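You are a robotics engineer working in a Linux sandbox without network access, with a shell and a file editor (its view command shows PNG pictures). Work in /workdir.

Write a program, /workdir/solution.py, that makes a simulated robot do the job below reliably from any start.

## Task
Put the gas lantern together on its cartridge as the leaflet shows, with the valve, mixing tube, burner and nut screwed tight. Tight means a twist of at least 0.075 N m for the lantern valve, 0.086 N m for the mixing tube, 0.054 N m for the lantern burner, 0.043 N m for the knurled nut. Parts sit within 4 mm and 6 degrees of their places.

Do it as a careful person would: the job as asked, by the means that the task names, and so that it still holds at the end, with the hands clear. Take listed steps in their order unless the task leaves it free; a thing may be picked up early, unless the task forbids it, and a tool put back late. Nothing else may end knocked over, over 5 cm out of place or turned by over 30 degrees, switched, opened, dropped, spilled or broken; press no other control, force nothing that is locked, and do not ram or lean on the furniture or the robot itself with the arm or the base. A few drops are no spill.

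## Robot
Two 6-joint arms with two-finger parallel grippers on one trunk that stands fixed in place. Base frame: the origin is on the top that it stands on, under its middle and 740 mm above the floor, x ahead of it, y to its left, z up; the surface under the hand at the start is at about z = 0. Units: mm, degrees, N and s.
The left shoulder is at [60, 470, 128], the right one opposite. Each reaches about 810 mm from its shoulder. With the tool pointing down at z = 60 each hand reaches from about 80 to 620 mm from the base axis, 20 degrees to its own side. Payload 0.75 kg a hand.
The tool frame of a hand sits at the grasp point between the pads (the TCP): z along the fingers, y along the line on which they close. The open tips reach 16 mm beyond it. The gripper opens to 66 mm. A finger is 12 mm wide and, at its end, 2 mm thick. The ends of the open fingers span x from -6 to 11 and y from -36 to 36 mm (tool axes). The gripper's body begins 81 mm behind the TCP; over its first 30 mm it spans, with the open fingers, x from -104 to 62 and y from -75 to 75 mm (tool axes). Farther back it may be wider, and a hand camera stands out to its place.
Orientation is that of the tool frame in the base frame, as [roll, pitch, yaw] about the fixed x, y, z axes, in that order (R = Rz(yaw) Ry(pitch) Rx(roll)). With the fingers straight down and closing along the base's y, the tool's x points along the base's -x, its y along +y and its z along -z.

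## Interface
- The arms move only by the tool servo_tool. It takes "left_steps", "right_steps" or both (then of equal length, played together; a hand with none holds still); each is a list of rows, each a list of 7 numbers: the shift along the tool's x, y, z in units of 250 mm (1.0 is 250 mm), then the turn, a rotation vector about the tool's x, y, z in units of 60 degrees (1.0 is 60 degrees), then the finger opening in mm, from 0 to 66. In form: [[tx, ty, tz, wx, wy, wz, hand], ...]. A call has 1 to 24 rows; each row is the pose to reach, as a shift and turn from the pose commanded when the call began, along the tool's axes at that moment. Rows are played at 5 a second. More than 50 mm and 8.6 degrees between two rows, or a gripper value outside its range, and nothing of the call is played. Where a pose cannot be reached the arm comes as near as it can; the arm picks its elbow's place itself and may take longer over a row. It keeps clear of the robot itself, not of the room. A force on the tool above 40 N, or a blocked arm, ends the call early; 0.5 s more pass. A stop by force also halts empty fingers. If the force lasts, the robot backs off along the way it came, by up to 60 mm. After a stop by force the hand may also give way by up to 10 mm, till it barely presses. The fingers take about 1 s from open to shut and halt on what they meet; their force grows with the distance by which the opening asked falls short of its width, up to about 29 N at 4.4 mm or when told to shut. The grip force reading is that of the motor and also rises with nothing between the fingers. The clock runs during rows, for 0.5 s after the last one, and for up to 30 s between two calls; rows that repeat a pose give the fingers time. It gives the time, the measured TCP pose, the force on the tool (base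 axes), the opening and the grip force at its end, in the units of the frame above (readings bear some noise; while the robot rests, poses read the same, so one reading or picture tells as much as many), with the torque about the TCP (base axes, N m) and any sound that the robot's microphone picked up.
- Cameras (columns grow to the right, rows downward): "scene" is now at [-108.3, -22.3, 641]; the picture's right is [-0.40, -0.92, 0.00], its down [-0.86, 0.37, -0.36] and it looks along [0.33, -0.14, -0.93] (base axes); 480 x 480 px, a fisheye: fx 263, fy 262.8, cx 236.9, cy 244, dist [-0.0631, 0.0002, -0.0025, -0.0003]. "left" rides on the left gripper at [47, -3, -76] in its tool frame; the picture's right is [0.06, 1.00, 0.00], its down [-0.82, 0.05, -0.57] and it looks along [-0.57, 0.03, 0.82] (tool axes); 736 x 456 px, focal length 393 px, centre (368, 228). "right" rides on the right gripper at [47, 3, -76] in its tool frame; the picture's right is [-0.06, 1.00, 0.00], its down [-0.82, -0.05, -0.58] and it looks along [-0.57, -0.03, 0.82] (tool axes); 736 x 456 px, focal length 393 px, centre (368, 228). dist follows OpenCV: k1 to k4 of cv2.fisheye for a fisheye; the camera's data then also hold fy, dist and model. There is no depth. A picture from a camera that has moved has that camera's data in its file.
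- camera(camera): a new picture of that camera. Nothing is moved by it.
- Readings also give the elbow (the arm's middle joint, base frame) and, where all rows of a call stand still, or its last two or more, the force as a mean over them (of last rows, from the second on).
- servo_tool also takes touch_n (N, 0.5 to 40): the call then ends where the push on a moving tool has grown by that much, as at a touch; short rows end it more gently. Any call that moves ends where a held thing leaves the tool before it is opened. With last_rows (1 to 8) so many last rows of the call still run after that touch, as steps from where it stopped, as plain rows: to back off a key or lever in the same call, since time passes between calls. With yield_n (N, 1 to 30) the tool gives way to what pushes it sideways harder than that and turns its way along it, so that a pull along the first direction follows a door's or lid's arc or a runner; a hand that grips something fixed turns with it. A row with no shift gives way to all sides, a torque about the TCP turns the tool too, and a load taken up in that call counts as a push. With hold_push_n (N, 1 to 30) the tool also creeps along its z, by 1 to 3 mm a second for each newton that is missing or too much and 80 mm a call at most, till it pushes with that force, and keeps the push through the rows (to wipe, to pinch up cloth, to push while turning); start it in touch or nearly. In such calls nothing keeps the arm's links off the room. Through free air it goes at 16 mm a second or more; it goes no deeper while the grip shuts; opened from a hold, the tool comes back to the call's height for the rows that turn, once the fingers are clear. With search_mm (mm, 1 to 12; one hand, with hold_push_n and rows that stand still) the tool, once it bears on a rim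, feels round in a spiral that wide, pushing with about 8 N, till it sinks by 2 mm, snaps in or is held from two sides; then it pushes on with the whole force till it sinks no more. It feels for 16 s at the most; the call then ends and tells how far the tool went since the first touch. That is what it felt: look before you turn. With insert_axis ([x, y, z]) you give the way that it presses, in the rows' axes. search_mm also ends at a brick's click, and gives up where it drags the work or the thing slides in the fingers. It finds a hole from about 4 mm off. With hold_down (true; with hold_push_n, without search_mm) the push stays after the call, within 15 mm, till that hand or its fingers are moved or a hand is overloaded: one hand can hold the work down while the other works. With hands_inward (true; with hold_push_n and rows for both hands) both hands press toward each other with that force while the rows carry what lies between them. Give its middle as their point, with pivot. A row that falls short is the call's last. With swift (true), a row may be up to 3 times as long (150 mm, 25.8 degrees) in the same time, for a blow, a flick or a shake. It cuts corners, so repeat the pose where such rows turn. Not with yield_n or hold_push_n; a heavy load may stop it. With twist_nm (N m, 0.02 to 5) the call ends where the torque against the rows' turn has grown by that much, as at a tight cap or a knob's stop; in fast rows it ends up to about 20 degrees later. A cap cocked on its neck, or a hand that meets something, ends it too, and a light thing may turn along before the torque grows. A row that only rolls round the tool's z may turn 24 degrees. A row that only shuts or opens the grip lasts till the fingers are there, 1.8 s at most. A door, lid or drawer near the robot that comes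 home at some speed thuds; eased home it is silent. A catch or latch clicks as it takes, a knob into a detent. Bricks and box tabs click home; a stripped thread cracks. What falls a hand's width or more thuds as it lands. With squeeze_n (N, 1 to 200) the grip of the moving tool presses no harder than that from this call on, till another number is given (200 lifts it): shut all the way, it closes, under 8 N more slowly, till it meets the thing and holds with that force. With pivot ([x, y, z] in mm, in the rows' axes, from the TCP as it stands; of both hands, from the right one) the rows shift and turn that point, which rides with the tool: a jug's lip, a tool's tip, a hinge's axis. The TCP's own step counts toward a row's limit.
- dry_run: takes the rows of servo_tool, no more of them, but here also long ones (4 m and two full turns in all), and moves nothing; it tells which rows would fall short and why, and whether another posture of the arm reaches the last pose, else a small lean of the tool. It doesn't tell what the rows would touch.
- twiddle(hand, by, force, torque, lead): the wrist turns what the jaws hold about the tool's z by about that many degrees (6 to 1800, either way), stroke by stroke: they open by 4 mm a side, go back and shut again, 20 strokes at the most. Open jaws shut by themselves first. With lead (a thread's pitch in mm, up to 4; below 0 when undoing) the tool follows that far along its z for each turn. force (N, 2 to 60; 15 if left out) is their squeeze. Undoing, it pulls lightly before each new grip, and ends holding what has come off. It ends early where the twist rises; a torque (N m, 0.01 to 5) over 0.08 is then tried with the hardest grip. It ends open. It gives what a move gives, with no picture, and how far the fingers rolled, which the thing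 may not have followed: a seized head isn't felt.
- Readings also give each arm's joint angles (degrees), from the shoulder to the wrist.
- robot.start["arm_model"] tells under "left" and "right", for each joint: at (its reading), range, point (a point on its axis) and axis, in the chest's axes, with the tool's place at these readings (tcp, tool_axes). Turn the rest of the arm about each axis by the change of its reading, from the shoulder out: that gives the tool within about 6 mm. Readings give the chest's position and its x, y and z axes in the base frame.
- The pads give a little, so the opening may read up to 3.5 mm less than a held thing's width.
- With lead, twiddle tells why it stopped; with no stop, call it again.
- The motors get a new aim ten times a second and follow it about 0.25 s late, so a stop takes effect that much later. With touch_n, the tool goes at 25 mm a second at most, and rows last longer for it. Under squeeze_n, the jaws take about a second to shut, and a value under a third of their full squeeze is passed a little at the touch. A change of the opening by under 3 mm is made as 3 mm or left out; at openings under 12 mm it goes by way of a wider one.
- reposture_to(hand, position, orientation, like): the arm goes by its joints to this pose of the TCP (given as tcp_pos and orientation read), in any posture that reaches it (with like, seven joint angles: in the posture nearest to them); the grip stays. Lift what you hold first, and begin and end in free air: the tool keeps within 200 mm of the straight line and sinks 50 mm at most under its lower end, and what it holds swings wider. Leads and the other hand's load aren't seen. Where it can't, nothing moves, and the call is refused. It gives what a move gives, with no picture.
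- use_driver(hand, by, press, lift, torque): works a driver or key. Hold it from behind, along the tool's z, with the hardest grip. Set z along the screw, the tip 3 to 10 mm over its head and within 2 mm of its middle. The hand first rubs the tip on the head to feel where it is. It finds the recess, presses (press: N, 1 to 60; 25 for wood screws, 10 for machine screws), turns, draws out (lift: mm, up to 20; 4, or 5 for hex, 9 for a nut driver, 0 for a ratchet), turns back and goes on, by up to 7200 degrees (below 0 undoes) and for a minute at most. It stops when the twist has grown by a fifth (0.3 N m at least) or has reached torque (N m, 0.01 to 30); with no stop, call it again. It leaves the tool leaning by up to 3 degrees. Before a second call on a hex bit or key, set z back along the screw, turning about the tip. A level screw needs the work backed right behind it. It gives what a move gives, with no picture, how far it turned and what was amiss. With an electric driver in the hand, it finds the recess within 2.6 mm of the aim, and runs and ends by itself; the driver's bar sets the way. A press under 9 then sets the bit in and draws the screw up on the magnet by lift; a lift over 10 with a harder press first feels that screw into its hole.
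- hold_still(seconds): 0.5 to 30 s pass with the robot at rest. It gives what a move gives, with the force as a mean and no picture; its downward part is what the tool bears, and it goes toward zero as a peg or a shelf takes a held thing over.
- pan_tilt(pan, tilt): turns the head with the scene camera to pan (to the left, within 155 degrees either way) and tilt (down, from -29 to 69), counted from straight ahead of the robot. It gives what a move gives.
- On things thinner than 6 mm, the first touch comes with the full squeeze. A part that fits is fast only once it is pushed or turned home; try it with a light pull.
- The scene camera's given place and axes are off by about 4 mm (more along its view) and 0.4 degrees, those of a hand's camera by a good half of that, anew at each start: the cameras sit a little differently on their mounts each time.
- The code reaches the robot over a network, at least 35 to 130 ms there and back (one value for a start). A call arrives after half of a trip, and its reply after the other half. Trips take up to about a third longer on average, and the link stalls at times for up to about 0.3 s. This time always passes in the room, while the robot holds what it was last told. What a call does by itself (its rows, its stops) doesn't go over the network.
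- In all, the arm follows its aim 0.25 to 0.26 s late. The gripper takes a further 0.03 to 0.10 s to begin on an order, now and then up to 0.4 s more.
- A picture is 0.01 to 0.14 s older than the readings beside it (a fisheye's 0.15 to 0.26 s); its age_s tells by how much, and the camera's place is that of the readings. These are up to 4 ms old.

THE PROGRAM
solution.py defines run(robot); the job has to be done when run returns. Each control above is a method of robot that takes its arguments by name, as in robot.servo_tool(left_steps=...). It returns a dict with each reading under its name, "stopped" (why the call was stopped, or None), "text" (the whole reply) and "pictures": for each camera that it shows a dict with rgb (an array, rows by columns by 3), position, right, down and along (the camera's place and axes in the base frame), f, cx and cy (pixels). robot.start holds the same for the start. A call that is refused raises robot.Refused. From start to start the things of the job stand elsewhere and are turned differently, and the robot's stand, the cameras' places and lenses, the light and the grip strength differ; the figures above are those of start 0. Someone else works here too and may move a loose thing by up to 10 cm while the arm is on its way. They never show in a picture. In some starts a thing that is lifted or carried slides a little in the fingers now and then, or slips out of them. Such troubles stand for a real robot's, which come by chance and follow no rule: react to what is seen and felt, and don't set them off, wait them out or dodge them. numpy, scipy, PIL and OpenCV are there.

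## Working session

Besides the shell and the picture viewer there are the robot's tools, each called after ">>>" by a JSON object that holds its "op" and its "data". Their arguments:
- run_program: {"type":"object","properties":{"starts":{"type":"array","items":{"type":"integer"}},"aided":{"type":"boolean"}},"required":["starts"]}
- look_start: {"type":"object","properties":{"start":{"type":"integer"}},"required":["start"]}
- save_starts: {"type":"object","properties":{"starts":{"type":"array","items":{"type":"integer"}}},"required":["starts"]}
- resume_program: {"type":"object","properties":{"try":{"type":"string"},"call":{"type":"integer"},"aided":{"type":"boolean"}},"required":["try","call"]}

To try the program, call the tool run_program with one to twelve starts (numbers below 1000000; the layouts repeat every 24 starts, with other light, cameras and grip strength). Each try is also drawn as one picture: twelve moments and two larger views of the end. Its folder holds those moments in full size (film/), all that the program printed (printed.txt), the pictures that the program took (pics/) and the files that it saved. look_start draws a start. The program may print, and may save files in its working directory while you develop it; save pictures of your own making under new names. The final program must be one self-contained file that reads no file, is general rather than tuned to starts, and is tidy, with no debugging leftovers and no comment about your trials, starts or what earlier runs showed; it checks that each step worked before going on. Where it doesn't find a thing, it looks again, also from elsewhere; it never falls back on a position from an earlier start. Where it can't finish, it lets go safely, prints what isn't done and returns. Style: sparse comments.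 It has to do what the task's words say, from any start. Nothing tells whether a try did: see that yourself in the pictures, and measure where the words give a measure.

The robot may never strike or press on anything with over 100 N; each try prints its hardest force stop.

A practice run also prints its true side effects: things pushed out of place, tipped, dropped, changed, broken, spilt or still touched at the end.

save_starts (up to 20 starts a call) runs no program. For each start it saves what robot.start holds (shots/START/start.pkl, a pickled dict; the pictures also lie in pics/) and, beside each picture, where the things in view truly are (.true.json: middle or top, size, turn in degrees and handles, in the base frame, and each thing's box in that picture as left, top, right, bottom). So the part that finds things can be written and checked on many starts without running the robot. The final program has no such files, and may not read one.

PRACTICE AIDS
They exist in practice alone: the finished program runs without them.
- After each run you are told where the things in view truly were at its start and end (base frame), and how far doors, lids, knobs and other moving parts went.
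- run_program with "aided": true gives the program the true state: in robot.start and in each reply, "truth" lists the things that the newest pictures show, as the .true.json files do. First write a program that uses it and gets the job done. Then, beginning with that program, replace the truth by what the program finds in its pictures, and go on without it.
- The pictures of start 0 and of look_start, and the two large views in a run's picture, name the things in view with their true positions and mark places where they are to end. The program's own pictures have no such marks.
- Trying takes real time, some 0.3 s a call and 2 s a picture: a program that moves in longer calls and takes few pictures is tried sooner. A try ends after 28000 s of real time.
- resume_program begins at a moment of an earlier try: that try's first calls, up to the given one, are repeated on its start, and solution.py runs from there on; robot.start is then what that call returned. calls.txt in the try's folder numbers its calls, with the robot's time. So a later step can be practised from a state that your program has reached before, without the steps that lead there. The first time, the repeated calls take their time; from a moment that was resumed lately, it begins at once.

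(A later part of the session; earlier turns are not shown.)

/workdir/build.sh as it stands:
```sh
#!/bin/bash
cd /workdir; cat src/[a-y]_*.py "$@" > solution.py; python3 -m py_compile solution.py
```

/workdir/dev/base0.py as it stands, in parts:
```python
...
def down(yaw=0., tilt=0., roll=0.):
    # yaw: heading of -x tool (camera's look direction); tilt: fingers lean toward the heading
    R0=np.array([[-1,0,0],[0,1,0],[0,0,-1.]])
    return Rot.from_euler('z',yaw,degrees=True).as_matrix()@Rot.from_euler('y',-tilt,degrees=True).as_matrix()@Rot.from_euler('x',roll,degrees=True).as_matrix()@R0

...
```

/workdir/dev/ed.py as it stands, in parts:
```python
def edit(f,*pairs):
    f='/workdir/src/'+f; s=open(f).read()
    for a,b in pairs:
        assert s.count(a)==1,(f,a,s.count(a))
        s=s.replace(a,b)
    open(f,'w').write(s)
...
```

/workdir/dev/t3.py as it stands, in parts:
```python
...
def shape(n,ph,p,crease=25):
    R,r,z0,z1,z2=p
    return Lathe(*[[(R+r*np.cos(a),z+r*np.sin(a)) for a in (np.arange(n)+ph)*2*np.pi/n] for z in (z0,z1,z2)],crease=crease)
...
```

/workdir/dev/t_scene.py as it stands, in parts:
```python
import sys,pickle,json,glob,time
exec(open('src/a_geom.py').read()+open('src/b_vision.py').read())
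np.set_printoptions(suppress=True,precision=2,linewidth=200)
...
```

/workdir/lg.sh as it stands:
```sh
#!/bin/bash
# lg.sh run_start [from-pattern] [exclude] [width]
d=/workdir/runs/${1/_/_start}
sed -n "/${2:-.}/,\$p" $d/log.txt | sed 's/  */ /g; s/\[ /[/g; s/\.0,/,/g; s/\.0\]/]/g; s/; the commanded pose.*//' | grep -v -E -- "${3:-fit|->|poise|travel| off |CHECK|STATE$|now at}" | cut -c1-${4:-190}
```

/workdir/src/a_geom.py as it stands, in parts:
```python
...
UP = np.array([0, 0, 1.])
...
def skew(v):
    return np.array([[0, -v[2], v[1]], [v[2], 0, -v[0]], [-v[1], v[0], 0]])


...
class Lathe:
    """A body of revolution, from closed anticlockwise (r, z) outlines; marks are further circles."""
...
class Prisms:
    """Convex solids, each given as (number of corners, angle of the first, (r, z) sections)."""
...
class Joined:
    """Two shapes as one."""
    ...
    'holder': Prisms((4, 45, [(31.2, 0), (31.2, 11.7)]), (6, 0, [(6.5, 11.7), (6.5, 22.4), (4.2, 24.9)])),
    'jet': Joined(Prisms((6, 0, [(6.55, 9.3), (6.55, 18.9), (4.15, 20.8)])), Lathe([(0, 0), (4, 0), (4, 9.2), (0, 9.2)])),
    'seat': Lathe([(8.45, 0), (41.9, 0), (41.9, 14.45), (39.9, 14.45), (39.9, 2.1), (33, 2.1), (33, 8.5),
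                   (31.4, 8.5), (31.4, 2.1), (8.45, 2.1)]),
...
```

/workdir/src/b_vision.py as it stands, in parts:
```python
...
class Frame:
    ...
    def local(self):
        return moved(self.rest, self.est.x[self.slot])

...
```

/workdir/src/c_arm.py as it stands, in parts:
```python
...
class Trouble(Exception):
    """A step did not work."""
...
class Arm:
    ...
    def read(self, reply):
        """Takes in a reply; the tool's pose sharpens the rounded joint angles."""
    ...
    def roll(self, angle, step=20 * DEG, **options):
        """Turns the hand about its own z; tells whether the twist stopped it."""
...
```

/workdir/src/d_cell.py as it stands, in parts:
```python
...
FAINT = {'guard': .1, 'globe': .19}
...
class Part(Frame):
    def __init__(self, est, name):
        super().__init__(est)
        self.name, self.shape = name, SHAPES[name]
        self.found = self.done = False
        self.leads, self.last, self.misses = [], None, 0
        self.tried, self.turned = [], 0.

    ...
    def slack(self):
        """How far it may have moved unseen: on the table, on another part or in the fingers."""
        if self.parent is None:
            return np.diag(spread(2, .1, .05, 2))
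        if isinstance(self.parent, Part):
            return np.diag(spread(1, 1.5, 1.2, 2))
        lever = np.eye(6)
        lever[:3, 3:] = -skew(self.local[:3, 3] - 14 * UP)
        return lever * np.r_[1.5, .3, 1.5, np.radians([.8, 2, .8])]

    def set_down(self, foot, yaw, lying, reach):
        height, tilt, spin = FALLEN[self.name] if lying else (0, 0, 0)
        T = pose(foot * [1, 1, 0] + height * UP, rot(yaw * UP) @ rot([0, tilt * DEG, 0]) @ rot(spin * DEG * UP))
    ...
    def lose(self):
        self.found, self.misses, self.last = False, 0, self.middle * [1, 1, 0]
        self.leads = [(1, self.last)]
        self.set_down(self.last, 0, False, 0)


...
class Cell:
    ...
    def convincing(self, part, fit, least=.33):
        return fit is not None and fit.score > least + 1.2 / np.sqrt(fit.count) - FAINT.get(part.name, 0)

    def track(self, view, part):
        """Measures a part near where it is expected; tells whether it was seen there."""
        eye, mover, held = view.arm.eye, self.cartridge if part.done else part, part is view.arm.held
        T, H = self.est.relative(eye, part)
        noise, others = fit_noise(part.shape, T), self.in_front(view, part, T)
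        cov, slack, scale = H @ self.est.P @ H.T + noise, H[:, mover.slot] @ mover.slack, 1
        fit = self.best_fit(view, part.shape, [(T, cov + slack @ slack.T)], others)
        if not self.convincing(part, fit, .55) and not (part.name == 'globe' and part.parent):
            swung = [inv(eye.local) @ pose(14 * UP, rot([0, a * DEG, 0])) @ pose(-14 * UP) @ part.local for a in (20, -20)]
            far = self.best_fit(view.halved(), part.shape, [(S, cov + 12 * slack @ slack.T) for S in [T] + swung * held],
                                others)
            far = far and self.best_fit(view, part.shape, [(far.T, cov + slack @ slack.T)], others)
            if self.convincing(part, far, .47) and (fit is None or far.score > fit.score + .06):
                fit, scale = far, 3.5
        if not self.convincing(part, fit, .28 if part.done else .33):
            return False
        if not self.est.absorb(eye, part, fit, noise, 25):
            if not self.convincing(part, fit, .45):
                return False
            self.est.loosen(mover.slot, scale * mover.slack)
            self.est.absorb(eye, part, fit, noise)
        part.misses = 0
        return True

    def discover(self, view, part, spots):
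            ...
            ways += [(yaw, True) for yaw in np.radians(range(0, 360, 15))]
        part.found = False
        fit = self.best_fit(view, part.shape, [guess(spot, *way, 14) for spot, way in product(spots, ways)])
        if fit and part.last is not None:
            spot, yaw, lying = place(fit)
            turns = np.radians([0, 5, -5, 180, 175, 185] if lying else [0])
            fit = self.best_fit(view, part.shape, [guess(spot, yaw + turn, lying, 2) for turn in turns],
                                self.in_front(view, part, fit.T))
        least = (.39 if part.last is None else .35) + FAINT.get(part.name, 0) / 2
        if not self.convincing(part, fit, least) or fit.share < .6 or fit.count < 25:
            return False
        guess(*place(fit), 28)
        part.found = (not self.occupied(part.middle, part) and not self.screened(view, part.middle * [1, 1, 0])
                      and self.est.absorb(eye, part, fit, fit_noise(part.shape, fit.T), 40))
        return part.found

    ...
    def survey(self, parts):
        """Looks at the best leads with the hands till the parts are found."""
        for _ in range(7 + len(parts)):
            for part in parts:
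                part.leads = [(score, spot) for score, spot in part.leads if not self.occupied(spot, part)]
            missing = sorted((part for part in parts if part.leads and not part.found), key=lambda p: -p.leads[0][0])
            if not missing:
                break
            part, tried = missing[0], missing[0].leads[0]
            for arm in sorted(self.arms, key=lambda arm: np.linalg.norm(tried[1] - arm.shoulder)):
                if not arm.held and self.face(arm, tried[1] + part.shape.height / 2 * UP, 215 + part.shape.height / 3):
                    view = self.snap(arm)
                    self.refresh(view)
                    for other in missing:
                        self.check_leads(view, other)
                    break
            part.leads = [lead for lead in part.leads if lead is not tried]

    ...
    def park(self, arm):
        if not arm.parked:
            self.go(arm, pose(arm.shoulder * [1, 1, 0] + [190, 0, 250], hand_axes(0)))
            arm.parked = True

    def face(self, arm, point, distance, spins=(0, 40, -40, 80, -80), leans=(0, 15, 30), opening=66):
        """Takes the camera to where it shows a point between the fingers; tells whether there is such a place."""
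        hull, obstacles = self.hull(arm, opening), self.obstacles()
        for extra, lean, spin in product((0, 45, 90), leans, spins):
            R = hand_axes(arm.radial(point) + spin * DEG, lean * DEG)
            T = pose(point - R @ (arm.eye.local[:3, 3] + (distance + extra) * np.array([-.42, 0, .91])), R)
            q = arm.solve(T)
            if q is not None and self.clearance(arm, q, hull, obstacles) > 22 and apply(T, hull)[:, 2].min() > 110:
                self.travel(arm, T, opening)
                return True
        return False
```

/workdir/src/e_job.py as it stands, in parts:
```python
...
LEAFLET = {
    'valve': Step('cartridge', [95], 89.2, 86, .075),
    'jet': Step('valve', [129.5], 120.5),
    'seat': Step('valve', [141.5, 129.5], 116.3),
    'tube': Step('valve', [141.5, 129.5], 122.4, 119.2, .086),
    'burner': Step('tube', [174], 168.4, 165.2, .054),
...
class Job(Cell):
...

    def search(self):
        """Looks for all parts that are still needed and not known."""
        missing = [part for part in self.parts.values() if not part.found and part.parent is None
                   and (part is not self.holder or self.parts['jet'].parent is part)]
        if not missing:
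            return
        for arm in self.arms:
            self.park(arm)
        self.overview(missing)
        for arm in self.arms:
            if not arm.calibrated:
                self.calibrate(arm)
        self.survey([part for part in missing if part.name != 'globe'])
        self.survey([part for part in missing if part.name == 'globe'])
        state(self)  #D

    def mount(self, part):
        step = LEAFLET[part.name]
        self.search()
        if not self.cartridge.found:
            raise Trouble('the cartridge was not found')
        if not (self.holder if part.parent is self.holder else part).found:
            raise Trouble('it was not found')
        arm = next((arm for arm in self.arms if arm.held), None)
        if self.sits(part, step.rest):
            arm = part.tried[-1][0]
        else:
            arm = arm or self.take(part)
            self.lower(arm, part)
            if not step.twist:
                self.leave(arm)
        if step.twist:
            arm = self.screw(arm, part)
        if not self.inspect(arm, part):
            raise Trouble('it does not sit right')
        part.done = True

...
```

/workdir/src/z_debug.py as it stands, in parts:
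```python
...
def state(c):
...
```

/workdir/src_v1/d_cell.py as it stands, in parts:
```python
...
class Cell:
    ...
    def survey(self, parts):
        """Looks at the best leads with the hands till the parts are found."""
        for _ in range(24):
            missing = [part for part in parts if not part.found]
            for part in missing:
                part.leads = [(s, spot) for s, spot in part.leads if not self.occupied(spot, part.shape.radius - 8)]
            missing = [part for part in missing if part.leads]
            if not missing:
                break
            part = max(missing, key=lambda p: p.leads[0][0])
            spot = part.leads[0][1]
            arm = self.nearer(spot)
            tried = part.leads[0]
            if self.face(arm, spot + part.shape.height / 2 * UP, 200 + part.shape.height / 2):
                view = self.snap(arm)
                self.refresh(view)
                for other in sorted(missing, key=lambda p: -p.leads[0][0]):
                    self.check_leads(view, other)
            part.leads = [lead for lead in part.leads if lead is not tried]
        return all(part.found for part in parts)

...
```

```bash
cd /workdir && ./lg.sh 026_4 . "fit|->|poise|travel| off |CHECK|STATE$|now at" 170 | head -150; ls runs/026_start4 | head -30
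```

```text
[42] plan valve 31.4 left [30. -98.72 -76.11] 
[55] closed [0.12 -0.11 0.1 ] width 15.0
[58] held True [21.24 -0.17 45.67] [-30.38 0.22] width 15.0 T([-9, 108] z[33, 77] y-58.0 t0 @58)
[58] vantage 0.19 [64.24 131.11 0. ]
[60] vantage True True foot [61.94 132.14 107.18] lag1 -1.3 q6 -29.4 Mz 0.02 w 15.0 in [21.26 -0.21 45.63] [-30.37 0.26] T([227, 124] z[107, 151] y-35.0 t0 @60)
[68] gate foot [0.13 0.94 89.57] lag1 0.2 q6 -0.6 Mz 0.02 w 15.0
[70] rests foot [0.06 0.43 89.31] lag1 0.3 q6 -0.6 Mz 0.0 w 15.0
[85] closed [0.05 1.57 1.24] width 15.0
[87] stroke lag 0.40 foot [-1.92 2.61 88.92] lag1 0.5 q6 149.6 Mz 0.05 w 15.0
[98] closed [0.95 1.14 -1.08] width 15.0
[101] stroke lag 0.42 foot [-0.48 0.56 87.38] lag1 0.4 q6 149.7 Mz 0.0 w 14.8
[109] closed [0.18 -0.12 -0.01] width 15.0
[112] stroke lag 0.51 foot [0.22 0.26 86.56] lag1 0.3 q6 149.5 Mz 0.0 w 15.0
[121] closed [-0.52 0.33 -1.05] width 15.0
[126] REPLY servo_tool stopped in row 7 (right hand): the torque grew by the amount asked
[128] REPLY servo_tool stopped in row 3 (right hand): the torque grew by the amount asked
[135] twists True [149.84 129.73 132.13] lag 1.19 foot [-0.92 -0.84 85.69] lag1 1.6 q6 119.3 Mz 0.15 w 15.0
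[139] inspect [0.32 0.24 0.06] [0.14 -0.09] T([162, -6] z[86, 130] y-30.0 t0 @139) T([175, 2] z[0, 95] y-93.0 t0 @139)
[139] plan jet 37.9 left [15. 331.59 -76.59] 
[152] closed [-0.09 0.28 1.57] width 11.0
[155] held True [4.14 0.05 29.25] [-14.07 -0.01] width 11.0 T([258, 139] z[42, 63] y-119.0 t0 @155)
[155] vantage 1.17 [-31.49 -1.88 0. ]
[157] vantage True True foot [-30.5 -0.19 141.69] lag1 0.0 q6 3.1 Mz 0.04 w 11.0 in [4.01 0.06 29.63] [-14.16 -0.01] T([136, 3] z[143, 164] y-167.0 t1 @157)
[164] gate foot [0.13 -0.98 126.93] lag1 0.5 q6 -1.3 Mz 0.01 w 11.0
[171] gate foot [-0.04 -1.03 122.2 ] lag1 0.1 q6 -1.1 Mz 0.0 w 11.0
[173] rests foot [0.28 -0.96 119.02] lag1 0.1 q6 -1.1 Mz -0.02 w 11.0
[177] inspect [0.01 -0.07 -0.61] [0.09 -0.13] T([166, 2] z[120, 141] y-167.0 t0 @177) T([175, 2] z[0, 95] y-93.0 t0 @177)
[177] plan seat 43.7 left [0. -87.48 -76.59] 
[188] closed [-0.08 0.68 -0.44] width 1.5
[191] held True [1.67 -40.49 25.13] [0.3 0.07] width 1.5 T([63, 298] z[35, 52] y-105.0 t1 @191)
[191] vantage 1.03 [-66.78 -3.98 0. ]
[193] vantage True True foot [-67. -3.13 152.68] lag1 -0.0 q6 1.8 Mz 0.0 w 1.5 in [1.73 -40.43 25.09] [0.23 -0.04] T([100, -1] z[152, 168] y-93.0 t0 @193)
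[201] gate foot [0.15 -0.99 134. ] lag1 0.0 q6 -6.0 Mz -0.01 w 1.5
[206] gate foot [0.15 0.59 121.89] lag1 -0.1 q6 -6.2 Mz 0.02 w 1.5
[208] rests foot [0.09 0.31 116.24] lag1 0.1 q6 -6.2 Mz 0.04 w 1.8
[212] inspect [-0.05 0.06 0.03] [0.02 0.05] T([167, 3] z[116, 131] y-93.0 t0 @212) T([175, 2] z[0, 95] y-93.0 t0 @212)
[212] plan tube 42.9 left [0. -69.15 -76.57] 
[223] closed [0.66 -1.88 1.3 ] width 27.0
[226] held True [1.96 -0.05 25.97] [-0.13 0.08] width 27.0 T([340, 75] z[38, 93] y-73.0 t0 @226)
[226] vantage 1.15 [-38.68 -2.32 0. ]
[228] vantage True True foot [-37.69 -2.65 157.65] lag1 -2.3 q6 3.3 Mz -0.03 w 27.0 in [2.02 -0.04 25.91] [-0.16 0.05] T([129, 0] z[157, 212] y-80.0 t0 @228)
[234] gate foot [0.33 -1.56 133.16] lag1 -0.1 q6 -1.3 Mz 0.01 w 27.0
[240] gate foot [-0.29 0.13 122.56] lag1 -0.2 q6 -1.4 Mz 0.0 w 27.0
[242] rests foot [-0.27 -0.25 122.48] lag1 0.1 q6 -1.4 Mz 0.0 w 27.0
[244] stroke lag -0.53 foot [0.34 -2.13 122.71] lag1 0.6 q6 -149.5 Mz 0.05 w 27.0
[254] closed [-0.05 0.96 1.32] width 26.8
[257] stroke lag -0.21 foot [0.27 -0.25 121.03] lag1 0.4 q6 -149.8 Mz 0.04 w 26.5
[267] closed [-0.51 0.93 3.21] width 26.8
[270] stroke lag -0.51 foot [-0.04 -0.34 120.14] lag1 0.4 q6 -149.6 Mz 0.06 w 26.5
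[280] closed [-0.11 0.9 -0.73] width 27.0
[285] REPLY servo_tool stopped in row 11 (left hand): the torque grew by the amount asked
[287] REPLY servo_tool stopped in row 4 (left hand): the torque grew by the amount asked
[294] twists True [78.58 159.22 146.28] lag -1.61 foot [0.03 -0.27 118.77] lag1 1.6 q6 -136.5 Mz 0.17 w 27.0
[298] inspect [0.13 -0.2 0.18] [0.04 0.18] T([166, 3] z[119, 174] y-88.0 t0 @298) T([174, 3] z[0, 95] y-91.0 t0 @298)
[298] plan burner 40.5 left [0. 12.27 -76.65] 
[302] TROUBLE burner it is not where it was < assemble mount take straddle w [39, 30]
[303] truth T([324, 174] z[0, 94] y-69.0 t0 @303) T([174, 3] z[0, 95] y-91.0 t0 @303)
[307] plan burner 40.5 left [0. 12.26 -76.66] 
[319] closed [-0.01 -0.46 0.07] width 23.0
[322] held True [-0.38 0.09 21.67] [0.06 -0.19] width 23.0 T([324, 173] z[38, 132] y-69.0 t0 @322)
[322] vantage 1.15 [-36.84 -2.15 0. ]
[324] vantage True True foot [-35.44 -3.82 188. ] lag1 -0.4 q6 3.3 Mz 0.0 w 23.0 in [-0.32 0.1 21.61] [0. -0.2] T([130, -1] z[188, 282] y-158.0 t0 @324)
[332] gate foot [0.13 -0.65 168.54] lag1 -0.0 q6 -1.5 Mz 0.0 w 23.0
[334] rests foot [0.12 -0.5 168.39] lag1 0.1 q6 -1.5 Mz -0.01 w 23.0
[336] stroke lag -0.44 foot [-0.43 0.33 167.66] lag1 0.5 q6 -149.5 Mz 0.05 w 23.0
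[346] closed [0.14 -0.55 -1.87] width 23.0
[349] stroke lag -0.01 foot [0.46 -0.09 167.51] lag1 0.1 q6 -150.0 Mz -0.01 w 23.0
[358] closed [-0.2 0.31 -2.9 ] width 23.2
[361] stroke lag -0.33 foot [0.53 -0.4 166.52] lag1 0.4 q6 -149.7 Mz 0.04 w 23.0
[372] closed [0.11 0.16 -0.24] width 23.0
[377] REPLY servo_tool stopped in row 9 (left hand): the torque grew by the amount asked
[379] REPLY servo_tool stopped in row 10 (left hand): the torque grew by the amount asked
[386] twists True [84.78 82.04 89.27] lag -0.82 foot [-0.38 -0.6 165.77] lag1 1.6 q6 -135.6 Mz 0.14 w 23.0
[390] inspect [-0.06 0.08 -0.09] [0.03 0.19] T([166, 2] z[165, 259] y-164.0 t0 @390) T([174, 2] z[0, 95] y-90.0 t0 @390)
[390] plan mantle 40.5 left [15. -73.92 -76.69] 
[402] closed [0.02 -0.07 0.81] width 27.8
[405] held True [5.22 -0.03 27.92] [-15.42 0.13] width 27.8 T([144, 166] z[37, 67] y-74.0 t0 @405)
[405] vantage 1.14 [-8.98 37.95 0. ]
[407] vantage True True foot [-9.64 38.51 273.8 ] lag1 0.1 q6 -1.0 Mz 0.01 w 27.8 in [5.24 -0.06 27.94] [-15.5 0.17] T([157, 41] z[274, 304] y-77.0 t0 @407)
[415] gate foot [0.14 -1.49 252.17] lag1 0.2 q6 -1.4 Mz -0.02 w 27.8
[419] rests foot [-0.14 0.08 182.81] lag1 0.1 q6 -1.4 Mz 0.0 w 27.8
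[423] inspect [0.03 -0.05 -0.23] [-0.06 -0.25] T([166, 2] z[184, 214] y-77.0 t0 @423) T([174, 2] z[0, 95] y-90.0 t0 @423)
[423] plan guard 29.4 left [45. -88.83 -76.66] 
[434] closed [0.12 -1.53 1.71] width 3.2
[437] held True [51.83 -35.69 59.47] [-44.14 -0.2 ] width 3.2 T([242, -158] z[32, 106] y-67.0 t1 @437)
[437] vantage 0.63 [-38.74 163.37 0. ]
[440] vantage True True foot [-38.38 165.4 272.5 ] lag1 -0.6 q6 -14.8 Mz -0.01 w 3.0 in [52.03 -34.93 59.83] [-44.02 -0.8 ] T([128, 167] z[272, 345] y-55.0 t1 @440)
[449] gate foot [0.33 -0.58 122.28] lag1 0.1 q6 -14.8 Mz -0.09 w 3.0
[455] gate foot [-0.43 0.61 119.27] lag1 0.2 q6 -15.1 Mz 0.0 w 3.0
[457] rests foot [-0.24 -0.05 119.14] lag1 0.3 q6 -15.1 Mz -0.09 w 3.0
[461] inspect [-0.43 -0.48 0.36] [0.03 -0.07] T([166, 2] z[119, 191] y-55.0 t0 @461) T([175, 2] z[0, 95] y-91.0 t0 @461)
[461] plan globe 33.0 right [30. 42.3 76.84] 
[473] closed [0.91 0.18 0.74] width 59.2
[476] held True [41.25 -0.52 87.42] [-30.4 -0.5] width 59.2 T([187, -350] z[33, 134] y-98.0 t1 @476)
[476] vantage 0.90 [-22.75 -97.27 0. ]
[478] vantage True True foot [-22.63 -94.03 273.87] lag1 0.0 q6 -2.1 Mz -0.03 w 59.2 in [38.21 1.54 89.52] [-28.13 -1.98] T([142, -99] z[275, 376] y-64.0 t1 @478)
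[485] gate foot [-1.12 0.05 186.95] lag1 0.6 q6 -2.3 Mz -0.01 w 59.2
[492] gate foot [0.08 1.87 183.61] lag1 0.3 q6 -2.0 Mz -0.02 w 59.0
[499] gate foot [-0.09 1.75 123.04] lag1 0.6 q6 -1.2 Mz 0.01 w 59.0
[505] gate foot [0.62 1.54 123.11] lag1 0.6 q6 -1.8 Mz 0.01 w 59.0
[511] gate foot [1.77 1.94 122.49] lag1 0.5 q6 -1.8 Mz 0.01 w 59.0
[517] gate foot [-2.05 1.51 123.77] lag1 0.7 q6 -0.9 Mz 0.05 w 59.0
[524] gate foot [1.75 1.02 122.72] lag1 0.7 q6 -1.7 Mz -0.01 w 59.0
[528] gate foot [-1. -1.27 123.42] lag1 0.7 q6 -1.1 Mz 0.0 w 59.0
[532] gate foot [-0.32 2.8 123.11] lag1 0.5 q6 -1.7 Mz 0.0 w 59.0
[539] gate foot [1.25 -1.92 123.29] lag1 0.6 q6 -2.1 Mz 0.0 w 59.0
[546] gate foot [2.12 3.15 120.42] lag1 0.3 q6 -1.8 Mz 0.04 w 59.0
[548] rests foot [1.98 3.05 117.83] lag1 0.2 q6 -1.8 Mz -0.02 w 59.0
[552] inspect [-0.17 0.33 -0.01] [0.13 -0.04] T([166, 3] z[119, 219] y-65.0 t0 @552) T([175, 2] z[0, 95] y-91.0 t0 @552)
[552] plan shield 40.7 right [15. 75.83 76.8 ] 
[564] closed [-0.2 0.49 0.54] width 20.5
[567] held True [4.04 -0.06 22.75] [-14.96 0.53] width 20.5 T([136, -145] z[36, 51] y-88.0 t0 @567)
[567] vantage 1.07 [52.85 -22.65 0. ]
[569] vantage True True foot [52.32 -23.11 274.73] lag1 0.1 q6 -10.7 Mz -0.01 w 20.5 in [4.07 -0.06 22.7 ] [-15. 0.61] T([219, -21] z[274, 289] y-87.0 t0 @569)
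[575] gate foot [0.06 2.19 251.49] lag1 0.0 q6 -3.1 Mz 0.01 w 20.5
[579] rests foot [0.39 0.14 219.18] lag1 0.1 q6 -3.5 Mz 0.0 w 20.5
[583] inspect [0.57 -0.04 0.38] [-0.02 -0. ] T([167, 2] z[219, 233] y-87.0 t0 @583) T([175, 2] z[0, 95] y-91.0 t0 @583)
[583] plan hood 40.7 right [15. 75.73 76.84] 
[594] closed [0.51 -0.18 -0.44] width 34.0
[597] held True [6.02 -0.05 31.38] [-14.86 0.23] width 34.0 T([98, -298] z[35, 61] y-90.0 t0 @597)
[597] vantage 0.70 [107.66 -46.06 0. ]
[600] vantage True True foot [107.59 -46.36 273.53] lag1 -0.3 q6 -18.1 Mz 0.01 w 34.0 in [6.03 -0.04 31.38] [-14.86 0.2 ] T([274, -44] z[273, 299] y-89.0 t0 @600)
[608] gate foot [0.46 1.89 250.69] lag1 -0.1 q6 -3.1 Mz 0.03 w 34.0
[612] rests foot [-0.11 -0.26 224.14] lag1 0.2 q6 -3.0 Mz 0.0 w 34.0
[616] inspect [0. -0.15 -0.25] [-0.08 -0.2 ] T([166, 2] z[224, 249] y-89.0 t0 @616) T([175, 2] z[0, 95] y-91.0 t0 @616)
[616] plan nut 34.7 right [15. 89.18 76.82] 
[626] closed [-0.33 -0.83 -0.87] width 25.0
[629] held True [2.02 0.02 19.93] [-14.66 -0.1 ] width 25.0 T([59, -128] z[36, 56] y-115.0 t0 @629)
[629] vantage 0.97 [37.4 -73.98 0. ]
[631] vantage True True foot [37.44 -73.74 271.52] lag1 -0.0 q6 -11.3 Mz 0.03 w 25.0 in [2.04 0.01 19.92] [-14.72 0.01] T([204, -72] z[271, 291] y-127.0 t0 @631)
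[636] gate foot [-0.03 1.72 255.64] lag1 -0.0 q6 -3.0 Mz -0.01 w 25.0
[638] rests foot [-0.11 1.1 255.53] lag1 0.2 q6 -3.0 Mz -0.05 w 25.0
[653] closed [-0.32 1.45 5.17] width 24.8
[655] stroke lag -0.27 foot [0.05 -0.37 255.73] lag1 0.2 q6 -149.8 Mz 0.06 w 24.8
[666] closed [-0.5 -0.89 -0.77] width 25.0
[669] stroke lag -0.31 foot [0.62 -0.57 255.15] lag1 0.5 q6 -149.7 Mz -0.01 w 24.8
[680] closed [0.03 -0.21 0.98] width 25.0
[683] stroke lag -0.38 foot [0.34 -0.2 254.26] lag1 0.4 q6 -149.6 Mz 0.01 w 25.0
[691] closed [0.11 1.37 3.78] width 24.8
[694] stroke lag -0.26 foot [0.87 -0.66 253.12] lag1 0.8 q6 -149.7 Mz 0.02 w 24.8
[704] closed [-0.04 0.42 -0.47] width 25.0
[707] stroke lag -0.20 foot [0.85 -0.86 252.9 ] lag1 0.0 q6 -149.8 Mz 0.02 w 25.0
[716] closed [-0.05 -1.17 -2.7 ] width 24.5
[719] stroke lag -0.16 foot [0.77 -0.29 250.76] lag1 0.5 q6 -149.8 Mz 0.04 w 24.2
[729] closed [-0.07 0.24 1.35] width 25.0
[732] stroke lag -0.15 foot [0.23 -0.91 250.57] lag1 -0.1 q6 -149.9 Mz 0.02 w 25.0
[742] closed [-0.07 0.03 0.08] width 25.0
[745] REPLY servo_tool stopped in row 10 (left hand): the torque grew by the amount asked
[747] REPLY servo_tool stopped in row 4 (left hand): the torque grew by the amount asked
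[754] twists True [93.5 54.14 107.76] lag -1.16 foot [-0.45 0.05 249.99] lag1 1.4 q6 41.7 Mz 0.1 w 24.8
calls.txt
cp_burner.pkl
cp_burner_held.pkl
cp_globe.pkl
cp_globe_held.pkl
cp_guard.pkl
cp_guard_held.pkl
cp_hood.pkl
cp_hood_held.pkl
cp_jet.pkl
cp_jet_held.pkl
cp_mantle.pkl
cp_mantle_held.pkl
cp_nut.pkl
cp_nut_held.pkl
cp_seat.pkl
cp_seat_held.pkl
cp_shield.pkl
cp_shield_held.pkl
cp_tube.pkl
cp_tube_held.pkl
cp_valve.pkl
cp_valve_held.pkl
film
film.png
log.txt
pics
printed.txt
solution.py
v005.jpg
```

View /workdir/start0/pics/000_scene.png

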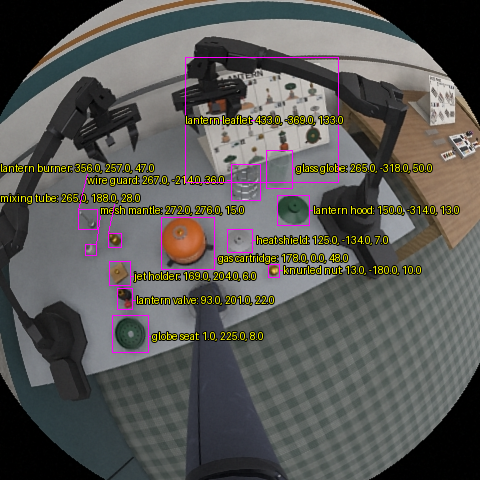

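```bash
cd /workdir && for r in 026_start4 026_start12 026_start1; do echo $r; for n in burner guard globe; do grep "fit $n" runs/$r/log.txt | awk '{printf "%s:%s/%s ", $1,$5,$7} END {print ""}' | cut -c1-900; done; done
```

```text
026_start4
[22]:0.27/148 [24]:0.37/130 [27]:0.28/160 [29]:0.22/134 [31]:0.23/173 [33]:0.30/81 [35]:0.28/189 [37]:0.62/141 [301]:0.41/143 [301]:0.42/143 [307]:0.62/135 [307]:0.62/135 [309]:0.44/146 [309]:0.45/148 [311]:0.48/195 [311]:0.48/194 [322]:0.77/283 [324]:0.78/282 [327]:0.75/284 [333]:0.80/288 [340]:0.69/392 [353]:0.68/384 [365]:0.69/387 [390]:0.70/225 [407]:0.70/104 [410]:0.69/141 [416]:0.69/151 [423]:0.64/154 [423]:0.64/154 [440]:0.56/50 [440]:0.55/49 [444]:0.64/83 [444]:0.64/83 [450]:0.48/113 [450]:0.49/113 [456]:0.55/111 [456]:0.55/111 [461]:0.66/78 [461]:0.66/78 [478]:0.52/85 [478]:0.52/85 [482]:0.58/90 [482]:0.58/95 [487]:0.58/93 [487]:0.58/93 [494]:0.57/213 [494]:0.57/213 [501]:0.58/229 [501]:0.59/228 [507]:0.57/225 [507]:0.57/225 [513]:0.55/229 [513]:0.55/229 [519]:0.57/230 [519]:0.57/232 [526]:0.57/230 [526]:0.58/229 [530]:0.61/223 [530]:0.61/221 [534]:0.58/224 [534]:0.58/224 [541]:
[22]:0.12/1090 [24]:0.11/1054 [29]:0.18/828 [31]:0.12/1281 [33]:0.16/804 [35]:0.20/1524 [37]:0.09/1110 [40]:0.49/1164 [426]:0.63/700 [428]:0.68/1163 [437]:0.45/1216 [437]:0.60/1206 [440]:0.61/1205 [444]:0.61/1072 [450]:0.61/1034 [456]:0.63/942 [461]:0.63/852 
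[42]:0.43/300 [464]:0.40/216 [464]:0.40/216 [466]:0.40/332 [466]:0.40/332 [476]:0.34/410 [478]:0.32/418 [482]:0.34/412 [487]:0.34/372 [552]:0.38/308 
026_start12
[22]:0.31/148 [24]:0.22/132 [27]:0.27/166 [29]:0.28/158 [31]:0.23/180 [33]:0.30/142 [35]:0.68/137 [384]:0.62/145 [384]:0.62/146 [386]:0.62/199 [386]:0.62/196 [397]:0.79/298 [399]:0.84/297 [402]:0.83/299 [407]:0.83/302 [414]:0.72/394 [426]:0.74/400 [437]:0.74/392 [460]:0.71/396 [482]:0.73/398 [504]:0.73/213 [521]:0.75/96 [524]:0.77/138 [530]:0.76/150 [537]:0.73/165 [555]:0.51/39 [555]:0.51/39 [560]:0.62/76 [560]:0.61/77 [566]:0.67/97 [566]:0.67/97 [572]:0.59/110 [572]:0.49/113 [577]:0.59/85 [577]:0.59/84 [595]:0.49/89 [595]:0.49/89 [599]:0.54/78 [599]:0.54/79 [605]:0.52/215 [605]:0.52/216 [611]:0.48/258 [611]:0.48/258 [616]:0.53/169 [616]:0.53/169 [632]:0.54/105 [632]:0.54/104 [645]:0.50/79 [645]:0.50/79 [661]:0.43/78 [661]:0.43/80 [677]:0.64/42 [677]:0.64/42 [692]:0.45/72 [692]:0.45/72 
[22]:0.14/1168 [24]:0.14/903 [27]:0.14/940 [29]:0.16/885 [31]:0.25/786 [35]:0.13/948 [38]:0.46/1157 [539]:0.70/674 [541]:0.75/1130 [552]:0.71/1034 [555]:0.70/1017 [560]:0.69/870 [566]:0.71/875 [572]:0.71/827 [577]:0.71/806 
[40]:0.30/301 [42]:0.32/302 [44]:0.25/290 [47]:0.36/261 [49]:0.22/330 [53]:0.33/282 [55]:0.36/302 [60]:0.17/326 [148]:0.32/303 [150]:0.31/301 [152]:0.20/296 [154]:0.22/329 [158]:0.31/289 [162]:0.17/301 [165]:0.17/318 [168]:0.36/254 [203]:0.30/305 [205]:0.30/301 [207]:0.22/305 [210]:0.36/257 [214]:0.32/290 [218]:0.20/329 [220]:0.19/294 [225]:0.35/293 [264]:0.31/298 [266]:0.31/303 [268]:0.20/304 [271]:0.12/302 [275]:0.35/300 [279]:0.20/318 [281]:0.37/258 [285]:0.30/281 [374]:0.30/298 [376]:0.30/299 [378]:0.25/300 [381]:0.37/256 [580]:0.36/263 [580]:0.36/263 [582]:0.33/341 [582]:0.33/341 [593]:0.33/392 [595]:0.40/387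 [599]:0.39/376 [616]:0.30/316 
026_start1
[22]:0.30/188 [24]:0.34/106 [28]:0.24/196 [30]:0.57/40 [32]:0.24/164 [34]:0.15/169 [36]:0.57/136 [226]:0.56/188 [226]:0.57/188 [316]:0.50/152 [316]:0.50/151 [318]:0.54/191 [318]:0.54/193 [326]:0.77/297 [328]:0.78/302 [331]:0.80/303 [334]:0.80/303 [341]:0.69/399 [352]:0.66/404 [363]:0.66/398 [386]:0.65/221 [404]:0.60/96 [404]:0.59/96 [407]:0.65/137 [407]:0.66/135 [411]:0.66/145 [418]:0.65/153 [437]:0.53/68 [437]:0.54/67 [442]:0.46/83 [442]:0.46/98 [447]:0.47/92 [447]:0.49/90 [453]:0.47/112 [453]:0.49/114 [458]:0.63/90 [458]:0.64/90 [473]:0.52/73 [473]:0.51/73 [477]:0.53/88 [477]:0.53/88 [484]:0.56/230 [484]:0.56/228 [489]:0.52/229 [489]:0.53/228 [496]:0.54/226 [496]:0.54/226 [503]:0.54/229 [503]:0.54/229 [508]:0.55/225 [508]:0.55/223 [513]:0.56/228 [513]:0.56/229 [520]:0.55/228 [520]:0.54/228 [526]:0.53/229 [526]:0.53/227 [533]:0.53/227 [533]:0.52/227 [538]:0.53/243 [538]:0.53/244 [543]:0
[22]:0.19/885 [24]:0.18/1039 [28]:0.18/618 [30]:0.08/1191 [32]:0.11/1259 [34]:0.15/1049 [36]:0.09/1078 [39]:0.52/1157 [422]:0.56/975 [424]:0.54/1329 [435]:0.55/1361 [437]:0.55/1349 [442]:0.58/1166 [447]:0.57/1147 [453]:0.56/1111 [458]:0.55/878 
[41]:0.39/302 [460]:0.40/259 [460]:0.40/259 [462]:0.40/344 [462]:0.40/344 [471]:0.28/442 [473]:0.35/438 [477]:0.36/420 [543]:0.35/323 
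```

```bash
cd /workdir && for r in 023_start21 023_start2 023_start10 021_start21 022_start21; do echo $r; grep -E "TROUBLE|leaves|left the|thud|slip" runs/$r/log.txt | cut -c1-220 | head -6; done; cat runs/026_start4/printed.txt | tail -30 | cut -c1-200
```

```text
023_start21
[50]    REPLY servo_tool stopped in row 5 (left hand): the held thing left the tool; the commanded pose is now the measured one []
[50] TROUBLE valve stopped in row 5 (left hand): the held thing left the tool; the commanded pose is now the measured one < assemble mount lower travel follow send w [0.0, 65.9]
[77] TROUBLE valve it was not found < assemble mount w [65.9, 65.9]
[100] TROUBLE valve it was not found < assemble mount w [65.9, 65.9]
[123] TROUBLE valve it was not found < assemble mount w [65.9, 65.9]
023_start2
[191]    REPLY servo_tool stopped in row 7 (left hand): the held thing left the tool; the commanded pose is now the measured one []
[191] TROUBLE seat stopped in row 7 (left hand): the held thing left the tool; the commanded pose is now the measured one < assemble mount lower travel follow send w [0.0, 66.0]
[839] TROUBLE nut it does not get tight < assemble mount screw w [39.9, 39.9]
023_start10
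[414] TROUBLE globe it is not where it was < assemble mount take straddle w [15.7, 65.9]
[494] TROUBLE hood stopped in row 4 (right hand): the arm was blocked (forearm on something outside); the commanded pose is now the measured one < assemble mount take close_on poise send w [66.0, 52.3]
[501] TROUBLE hood stopped in row 3 (right hand): the arm was blocked (forearm on something outside); the commanded pose is now the measured one < assemble mount take close_on poise send w [66.0, 52.3]
[508] TROUBLE hood stopped in row 3 (right hand): the arm was blocked (forearm on something outside); the commanded pose is now the measured one < assemble mount take close_on poise send w [66.0, 52.3]
[515] TROUBLE hood stopped in row 3 (right hand): the arm was blocked (forearm on something outside); the commanded pose is now the measured one < assemble mount take close_on poise send w [66.0, 52.3]
021_start21
022_start21
[163] TROUBLE seat it was not found < assemble mount w [26.0, 65.9]
[165] TROUBLE seat it was not found < assemble mount w [26.0, 65.9]
[167] TROUBLE seat it was not found < assemble mount w [26.0, 65.9]
[169] TROUBLE seat it was not found < assemble mount w [26.0, 65.9]
burner: it is not where it was
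The lantern is put together.
```

```bash
cd /workdir && cp -r src src_v3 && python3 - <<'E'
exec(open('dev/ed.py').read())
edit('a_geom.py',("""    'jet': Joined(Prisms((6, 0, [(6.55, 9.3), (6.55, 18.9), (4.15, 20.8)])), Lathe([(0, 0), (4, 0), (4, 9.2), (0, 9.2)])),
""","""    'jet': Joined(Prisms((6, 0, [(6.44, 9.15), (6.44, 18.6), (4.08, 20.45)])),
                  Lathe([(0, 0), (3.93, 0), (3.93, 9.05), (0, 9.05)])),
"""))
edit('d_cell.py',
("""        lever[:3, 3:] = -skew(self.local[:3, 3] - 14 * UP)
        return lever * np.r_[1.5, .3, 1.5, np.radians([.8, 2, .8])]
""","""        lever[:3, 3:] = -skew(self.local[:3, 3] - 14 * UP)
        slack = lever * np.r_[1.5, .3, 1.5, np.radians([.8, 2, .8])]
        # Glass shows too faintly for pictures to tell more than how far it slid down.
        return np.c_[.15 * slack, np.r_[1.5 * self.local[:3, 2], 0, 0, 0]] if self.name == 'globe' else slack
"""),
("""        if not self.convincing(part, fit, .28 if part.done else .33):""",
"""        if not self.convincing(part, fit, .28 if part.done or part.name == 'burner' else .33):"""),
("""        least = (.39 if part.last is None else .35) + FAINT.get(part.name, 0) / 2
        if not self.convincing(part, fit, least) or fit.share < .6 or fit.count < 25:
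            return False
""","""        if not self.convincing(part, fit, .39 if part.last is None else .35):
            return False
        if fit.score < (.28 if part.name == 'globe' else .34) or fit.share < .6 or fit.count < 25:
            return False
"""),
("""        self.leads, self.last, self.misses = [], None, 0
""","""        self.leads, self.last, self.misses, self.searches = [], None, 0, 0
"""),
("""        self.found, self.misses, self.last = False, 0, self.middle * [1, 1, 0]
""","""        self.found, self.misses, self.searches, self.last = False, 0, 0, self.middle * [1, 1, 0]
"""),
("""            part, tried = missing[0], missing[0].leads[0]
            for arm in sorted(self.arms, key=lambda arm: np.linalg.norm(tried[1] - arm.shoulder)):
                if not arm.held and self.face(arm, tried[1] + part.shape.height / 2 * UP, 215 + part.shape.height / 3):
""","""            part, tried = missing[0], missing[0].leads[0]
            height, spins = part.shape.height, np.roll([0, 40, -40, 80, -80], -part.searches)
            for arm in sorted(self.arms, key=lambda arm: np.linalg.norm(tried[1] - arm.shoulder)):
                if not arm.held and self.face(arm, tried[1] + height / 2 * UP, 215 + height / 3, spins):
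"""),
("""    def face(self, arm, point, distance, spins=(0, 40, -40, 80, -80), leans=(0, 15, 30), opening=66):""",
"""    def face(self, arm, point, distance, spins, leans=(0, 15, 30), opening=66):"""),
)
edit('e_job.py',
("""    def search(self):
        \"\"\"Looks for all parts that are still needed and not known.\"\"\"
""","""    def search(self, needed):
        \"\"\"Looks for all parts that are not known, if one of them is needed now or has hardly been looked for.\"\"\"
"""),
("""        if not missing:
            return
        for arm in self.arms:
            self.park(arm)
""","""        if not any(part in needed or part.searches < 2 for part in missing):
            return
        for arm in self.arms:
            self.park(arm)
"""),
("""        state(self)  #D
""","""        for part in missing:
            part.searches += 1
        state(self)  #D
"""),
("""        step = LEAFLET[part.name]
        self.search()
        if not self.cartridge.found:
            raise Trouble('the cartridge was not found')
        if not (self.holder if part.parent is self.holder else part).found:
""","""        step, sought = LEAFLET[part.name], self.holder if part.parent is self.holder else part
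        self.search([self.cartridge, sought])
        if not self.cartridge.found:
            raise Trouble('the cartridge was not found')
        if not sought.found:
"""))
E
./build.sh src/z_debug.py dev/x6.py && echo ok
```

```text
ok
```

>>> {"op": "run_program", "data": {"starts": [21,2,10,6], "aided": true}}

```text
start 21: the program ran to its end; ended at 927 s after 417 calls; force stops 0; side effects: none; picture: runs/027_start21/film.png
truly, at the start (base frame, mm): globe seat middle [80.0, 293.0, 8.0], turned -64.0 degrees; mesh mantle middle [295.0, 290.0, 15.0], turned -59.0 degrees; wire guard middle [263.0, -171.0, 36.0], turned -87.0 degrees; glass globe middle [281.0, -306.0, 50.0], turned -86.0 degrees; heat shield middle [175.0, -139.0, 7.0], turned -90.0 degrees; lantern hood middle [55.0, -270.0, 13.0], turned -95.0 degrees; lantern valve middle [55.0, 177.0, 22.0], turned -71.0 degrees; mixing tube middle [281.0, 71.0, 28.0], turned -99.0 degrees; lantern burner middle [383.0, 183.0, 47.0], turned -107.0 degrees; knurled nut middle [149.0, -241.0, 10.0], turned -85.0 degrees; lantern leaflet middle [447.0, -197.0, 133.0], turned -84.0 degrees; gas cartridge middle [178.0, 0.0, 48.0], turned -90.0 degrees; jet holder middle [128.0, 188.0, 6.0], turned -99.0 degrees
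truly, at the end (base frame, mm): gas jet middle [173.0, -2.0, 131.0], turned -107.0 degrees; globe seat middle [174.0, -2.0, 124.0], turned -67.0 degrees; mesh mantle middle [295.0, 290.0, 15.0], turned -59.0 degrees; wire guard middle [263.0, -171.0, 36.0], turned -87.0 degrees; glass globe middle [281.0, -306.0, 50.0], turned -86.0 degrees; heat shield middle [175.0, -139.0, 7.0], turned -90.0 degrees; lantern hood middle [55.0, -270.0, 13.0], turned -95.0 degrees; lantern valve middle [166.0, -8.0, 108.0], turned -52.0 degrees; mixing tube middle [281.0, 71.0, 28.0], turned -99.0 degrees; lantern burner middle [383.0, 183.0, 47.0], turned -107.0 degrees; knurled nut middle [149.0, -241.0, 10.0], turned -85.0 degrees; lantern leaflet middle [447.0, -197.0, 133.0], turned -84.0 degrees; jet holder middle [128.0, 190.0, 6.0], turned -99.0 degrees
tube: it was not found
tube: it was not found
tube: it was not found
tube: it was not found
tube: it was not found
tube: it was not found
tube: it was not found
Not done: tube, burner, mantle, guard, globe, shield, hood, nut

start 2: the program ran to its end; ended at 1468 s after 686 calls; force stops 0; side effects: none; picture: runs/027_start2/film.png
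truly, at the start (base frame, mm): globe seat middle [12.0, 214.0, 8.0], turned -75.0 degrees; mesh mantle middle [102.0, 313.0, 15.0], turned -57.0 degrees; wire guard middle [241.0, -128.0, 36.0], turned -112.0 degrees; glass globe middle [251.0, -295.0, 50.0], turned -66.0 degrees; heat shield middle [129.0, -80.0, 7.0], turned -103.0 degrees; lantern hood middle [87.0, -234.0, 13.0], turned -61.0 degrees; lantern valve middle [-13.0, 113.0, 22.0], turned -70.0 degrees; mixing tube middle [265.0, 229.0, 28.0], turned -63.0 degrees; lantern burner middle [236.0, 337.0, 47.0], turned -77.0 degrees; knurled nut middle [22.0, -134.0, 10.0], turned -103.0 degrees; lantern leaflet middle [462.0, -255.0, 133.0], turned -102.0 degrees; jet holder middle [190.0, 199.0, 6.0], turned -101.0 degrees; gas cartridge middle [178.0, 50.0, 48.0], turned -90.0 degrees
truly, at the end (base frame, mm): globe seat middle [176.0, 51.0, 124.0], turned -62.0 degrees; wire guard middle [176.0, 51.0, 155.0], turned -103.0 degrees; glass globe middle [176.0, 52.0, 169.0], turned -27.0 degrees; lantern hood middle [177.0, 51.0, 237.0], turned -83.0 degrees; knurled nut middle [176.0, 51.0, 259.0], turned -133.0 degrees; lantern leaflet middle [462.0, -255.0, 133.0], turned -102.0 degrees; jet holder middle [190.0, 198.0, 6.0], turned -101.0 degrees
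jet: it is not where it was
The lantern is put together.

start 10: the program ran to its end; ended at 1454 s after 707 calls; force stops 0; side effects: none; picture: runs/027_start10/film.png
truly, at the start (base frame, mm): globe seat middle [290.0, -355.0, 8.0], turned 128.0 degrees; mesh mantle middle [191.0, -416.0, 15.0], turned 66.0 degrees; wire guard middle [63.0, 116.0, 36.0], turned 81.0 degrees; glass globe middle [-5.0, 229.0, 50.0], turned 97.0 degrees; heat shield middle [217.0, 22.0, 7.0], turned 86.0 degrees; lantern hood middle [225.0, 190.0, 13.0], turned 122.0 degrees; lantern valve middle [232.0, -250.0, 22.0], turned 66.0 degrees; mixing tube middle [21.0, -286.0, 28.0], turned 104.0 degrees; lantern burner middle [-33.0, -268.0, 47.0], turned 114.0 degrees; knurled nut middle [322.0, -10.0, 10.0], turned 52.0 degrees; gas cartridge middle [121.0, -100.0, 48.0], turned 90.0 degrees; jet holder middle [27.0, -228.0, 6.0], turned 78.0 degrees
truly, at the end (base frame, mm): globe seat middle [128.0, -99.0, 124.0], turned 174.0 degrees; wire guard middle [128.0, -100.0, 155.0], turned 124.0 degrees; glass globe middle [127.0, -98.0, 169.0], turned 62.0 degrees; lantern hood middle [128.0, -99.0, 237.0], turned 79.0 degrees; lantern burner middle [128.0, -100.0, 212.0], turned 129.0 degrees; knurled nut middle [128.0, -100.0, 259.0], turned 54.0 degrees; jet holder middle [27.0, -229.0, 6.0], turned 78.0 degrees; gas cartridge middle [119.0, -99.0, 48.0], turned 89.0 degrees
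jet: it is not where it was
jet: it is not where it was
nut: stopped in row 6 (right hand): the held thing left the tool; the commanded pose is now the measured one
The lantern is put together.

start 6: the program ran to its end; ended at 1574 s after 755 calls; force stops 0; side effects: none; picture: runs/027_start6/film.png
truly, at the start (base frame, mm): globe seat middle [62.0, 292.0, 8.0], turned -96.0 degrees; mesh mantle middle [42.0, 174.0, 15.0], turned -84.0 degrees; wire guard middle [332.0, -91.0, 36.0], turned -115.0 degrees; glass globe middle [286.0, -293.0, 50.0], turned -65.0 degrees; heat shield middle [155.0, -189.0, 7.0], turned -82.0 degrees; lantern hood middle [-6.0, -268.0, 13.0], turned -89.0 degrees; lantern valve middle [51.0, 110.0, 22.0], turned -123.0 degrees; mixing tube middle [259.0, 138.0, 28.0], turned -103.0 degrees; lantern burner middle [330.0, 169.0, 47.0], turned -88.0 degrees; knurled nut middle [17.0, -101.0, 10.0], turned -70.0 degrees; lantern leaflet middle [504.0, -331.0, 133.0], turned -92.0 degrees; gas cartridge middle [178.0, 0.0, 48.0], turned -90.0 degrees; jet holder middle [169.0, 131.0, 6.0], turned -98.0 degrees
truly, at the end (base frame, mm): globe seat middle [168.0, 1.0, 124.0], turned -88.0 degrees; wire guard middle [167.0, 1.0, 155.0], turned -136.0 degrees; glass globe middle [168.0, 1.0, 169.0], turned -28.0 degrees; lantern hood middle [169.0, 1.0, 237.0], turned -121.0 degrees; knurled nut middle [168.0, 1.0, 259.0], turned -65.0 degrees; lantern leaflet middle [504.0, -331.0, 133.0], turned -92.0 degrees; jet holder middle [169.0, 131.0, 6.0], turned -98.0 degrees
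nut: the fingers did not get hold of it
The lantern is put together.
```

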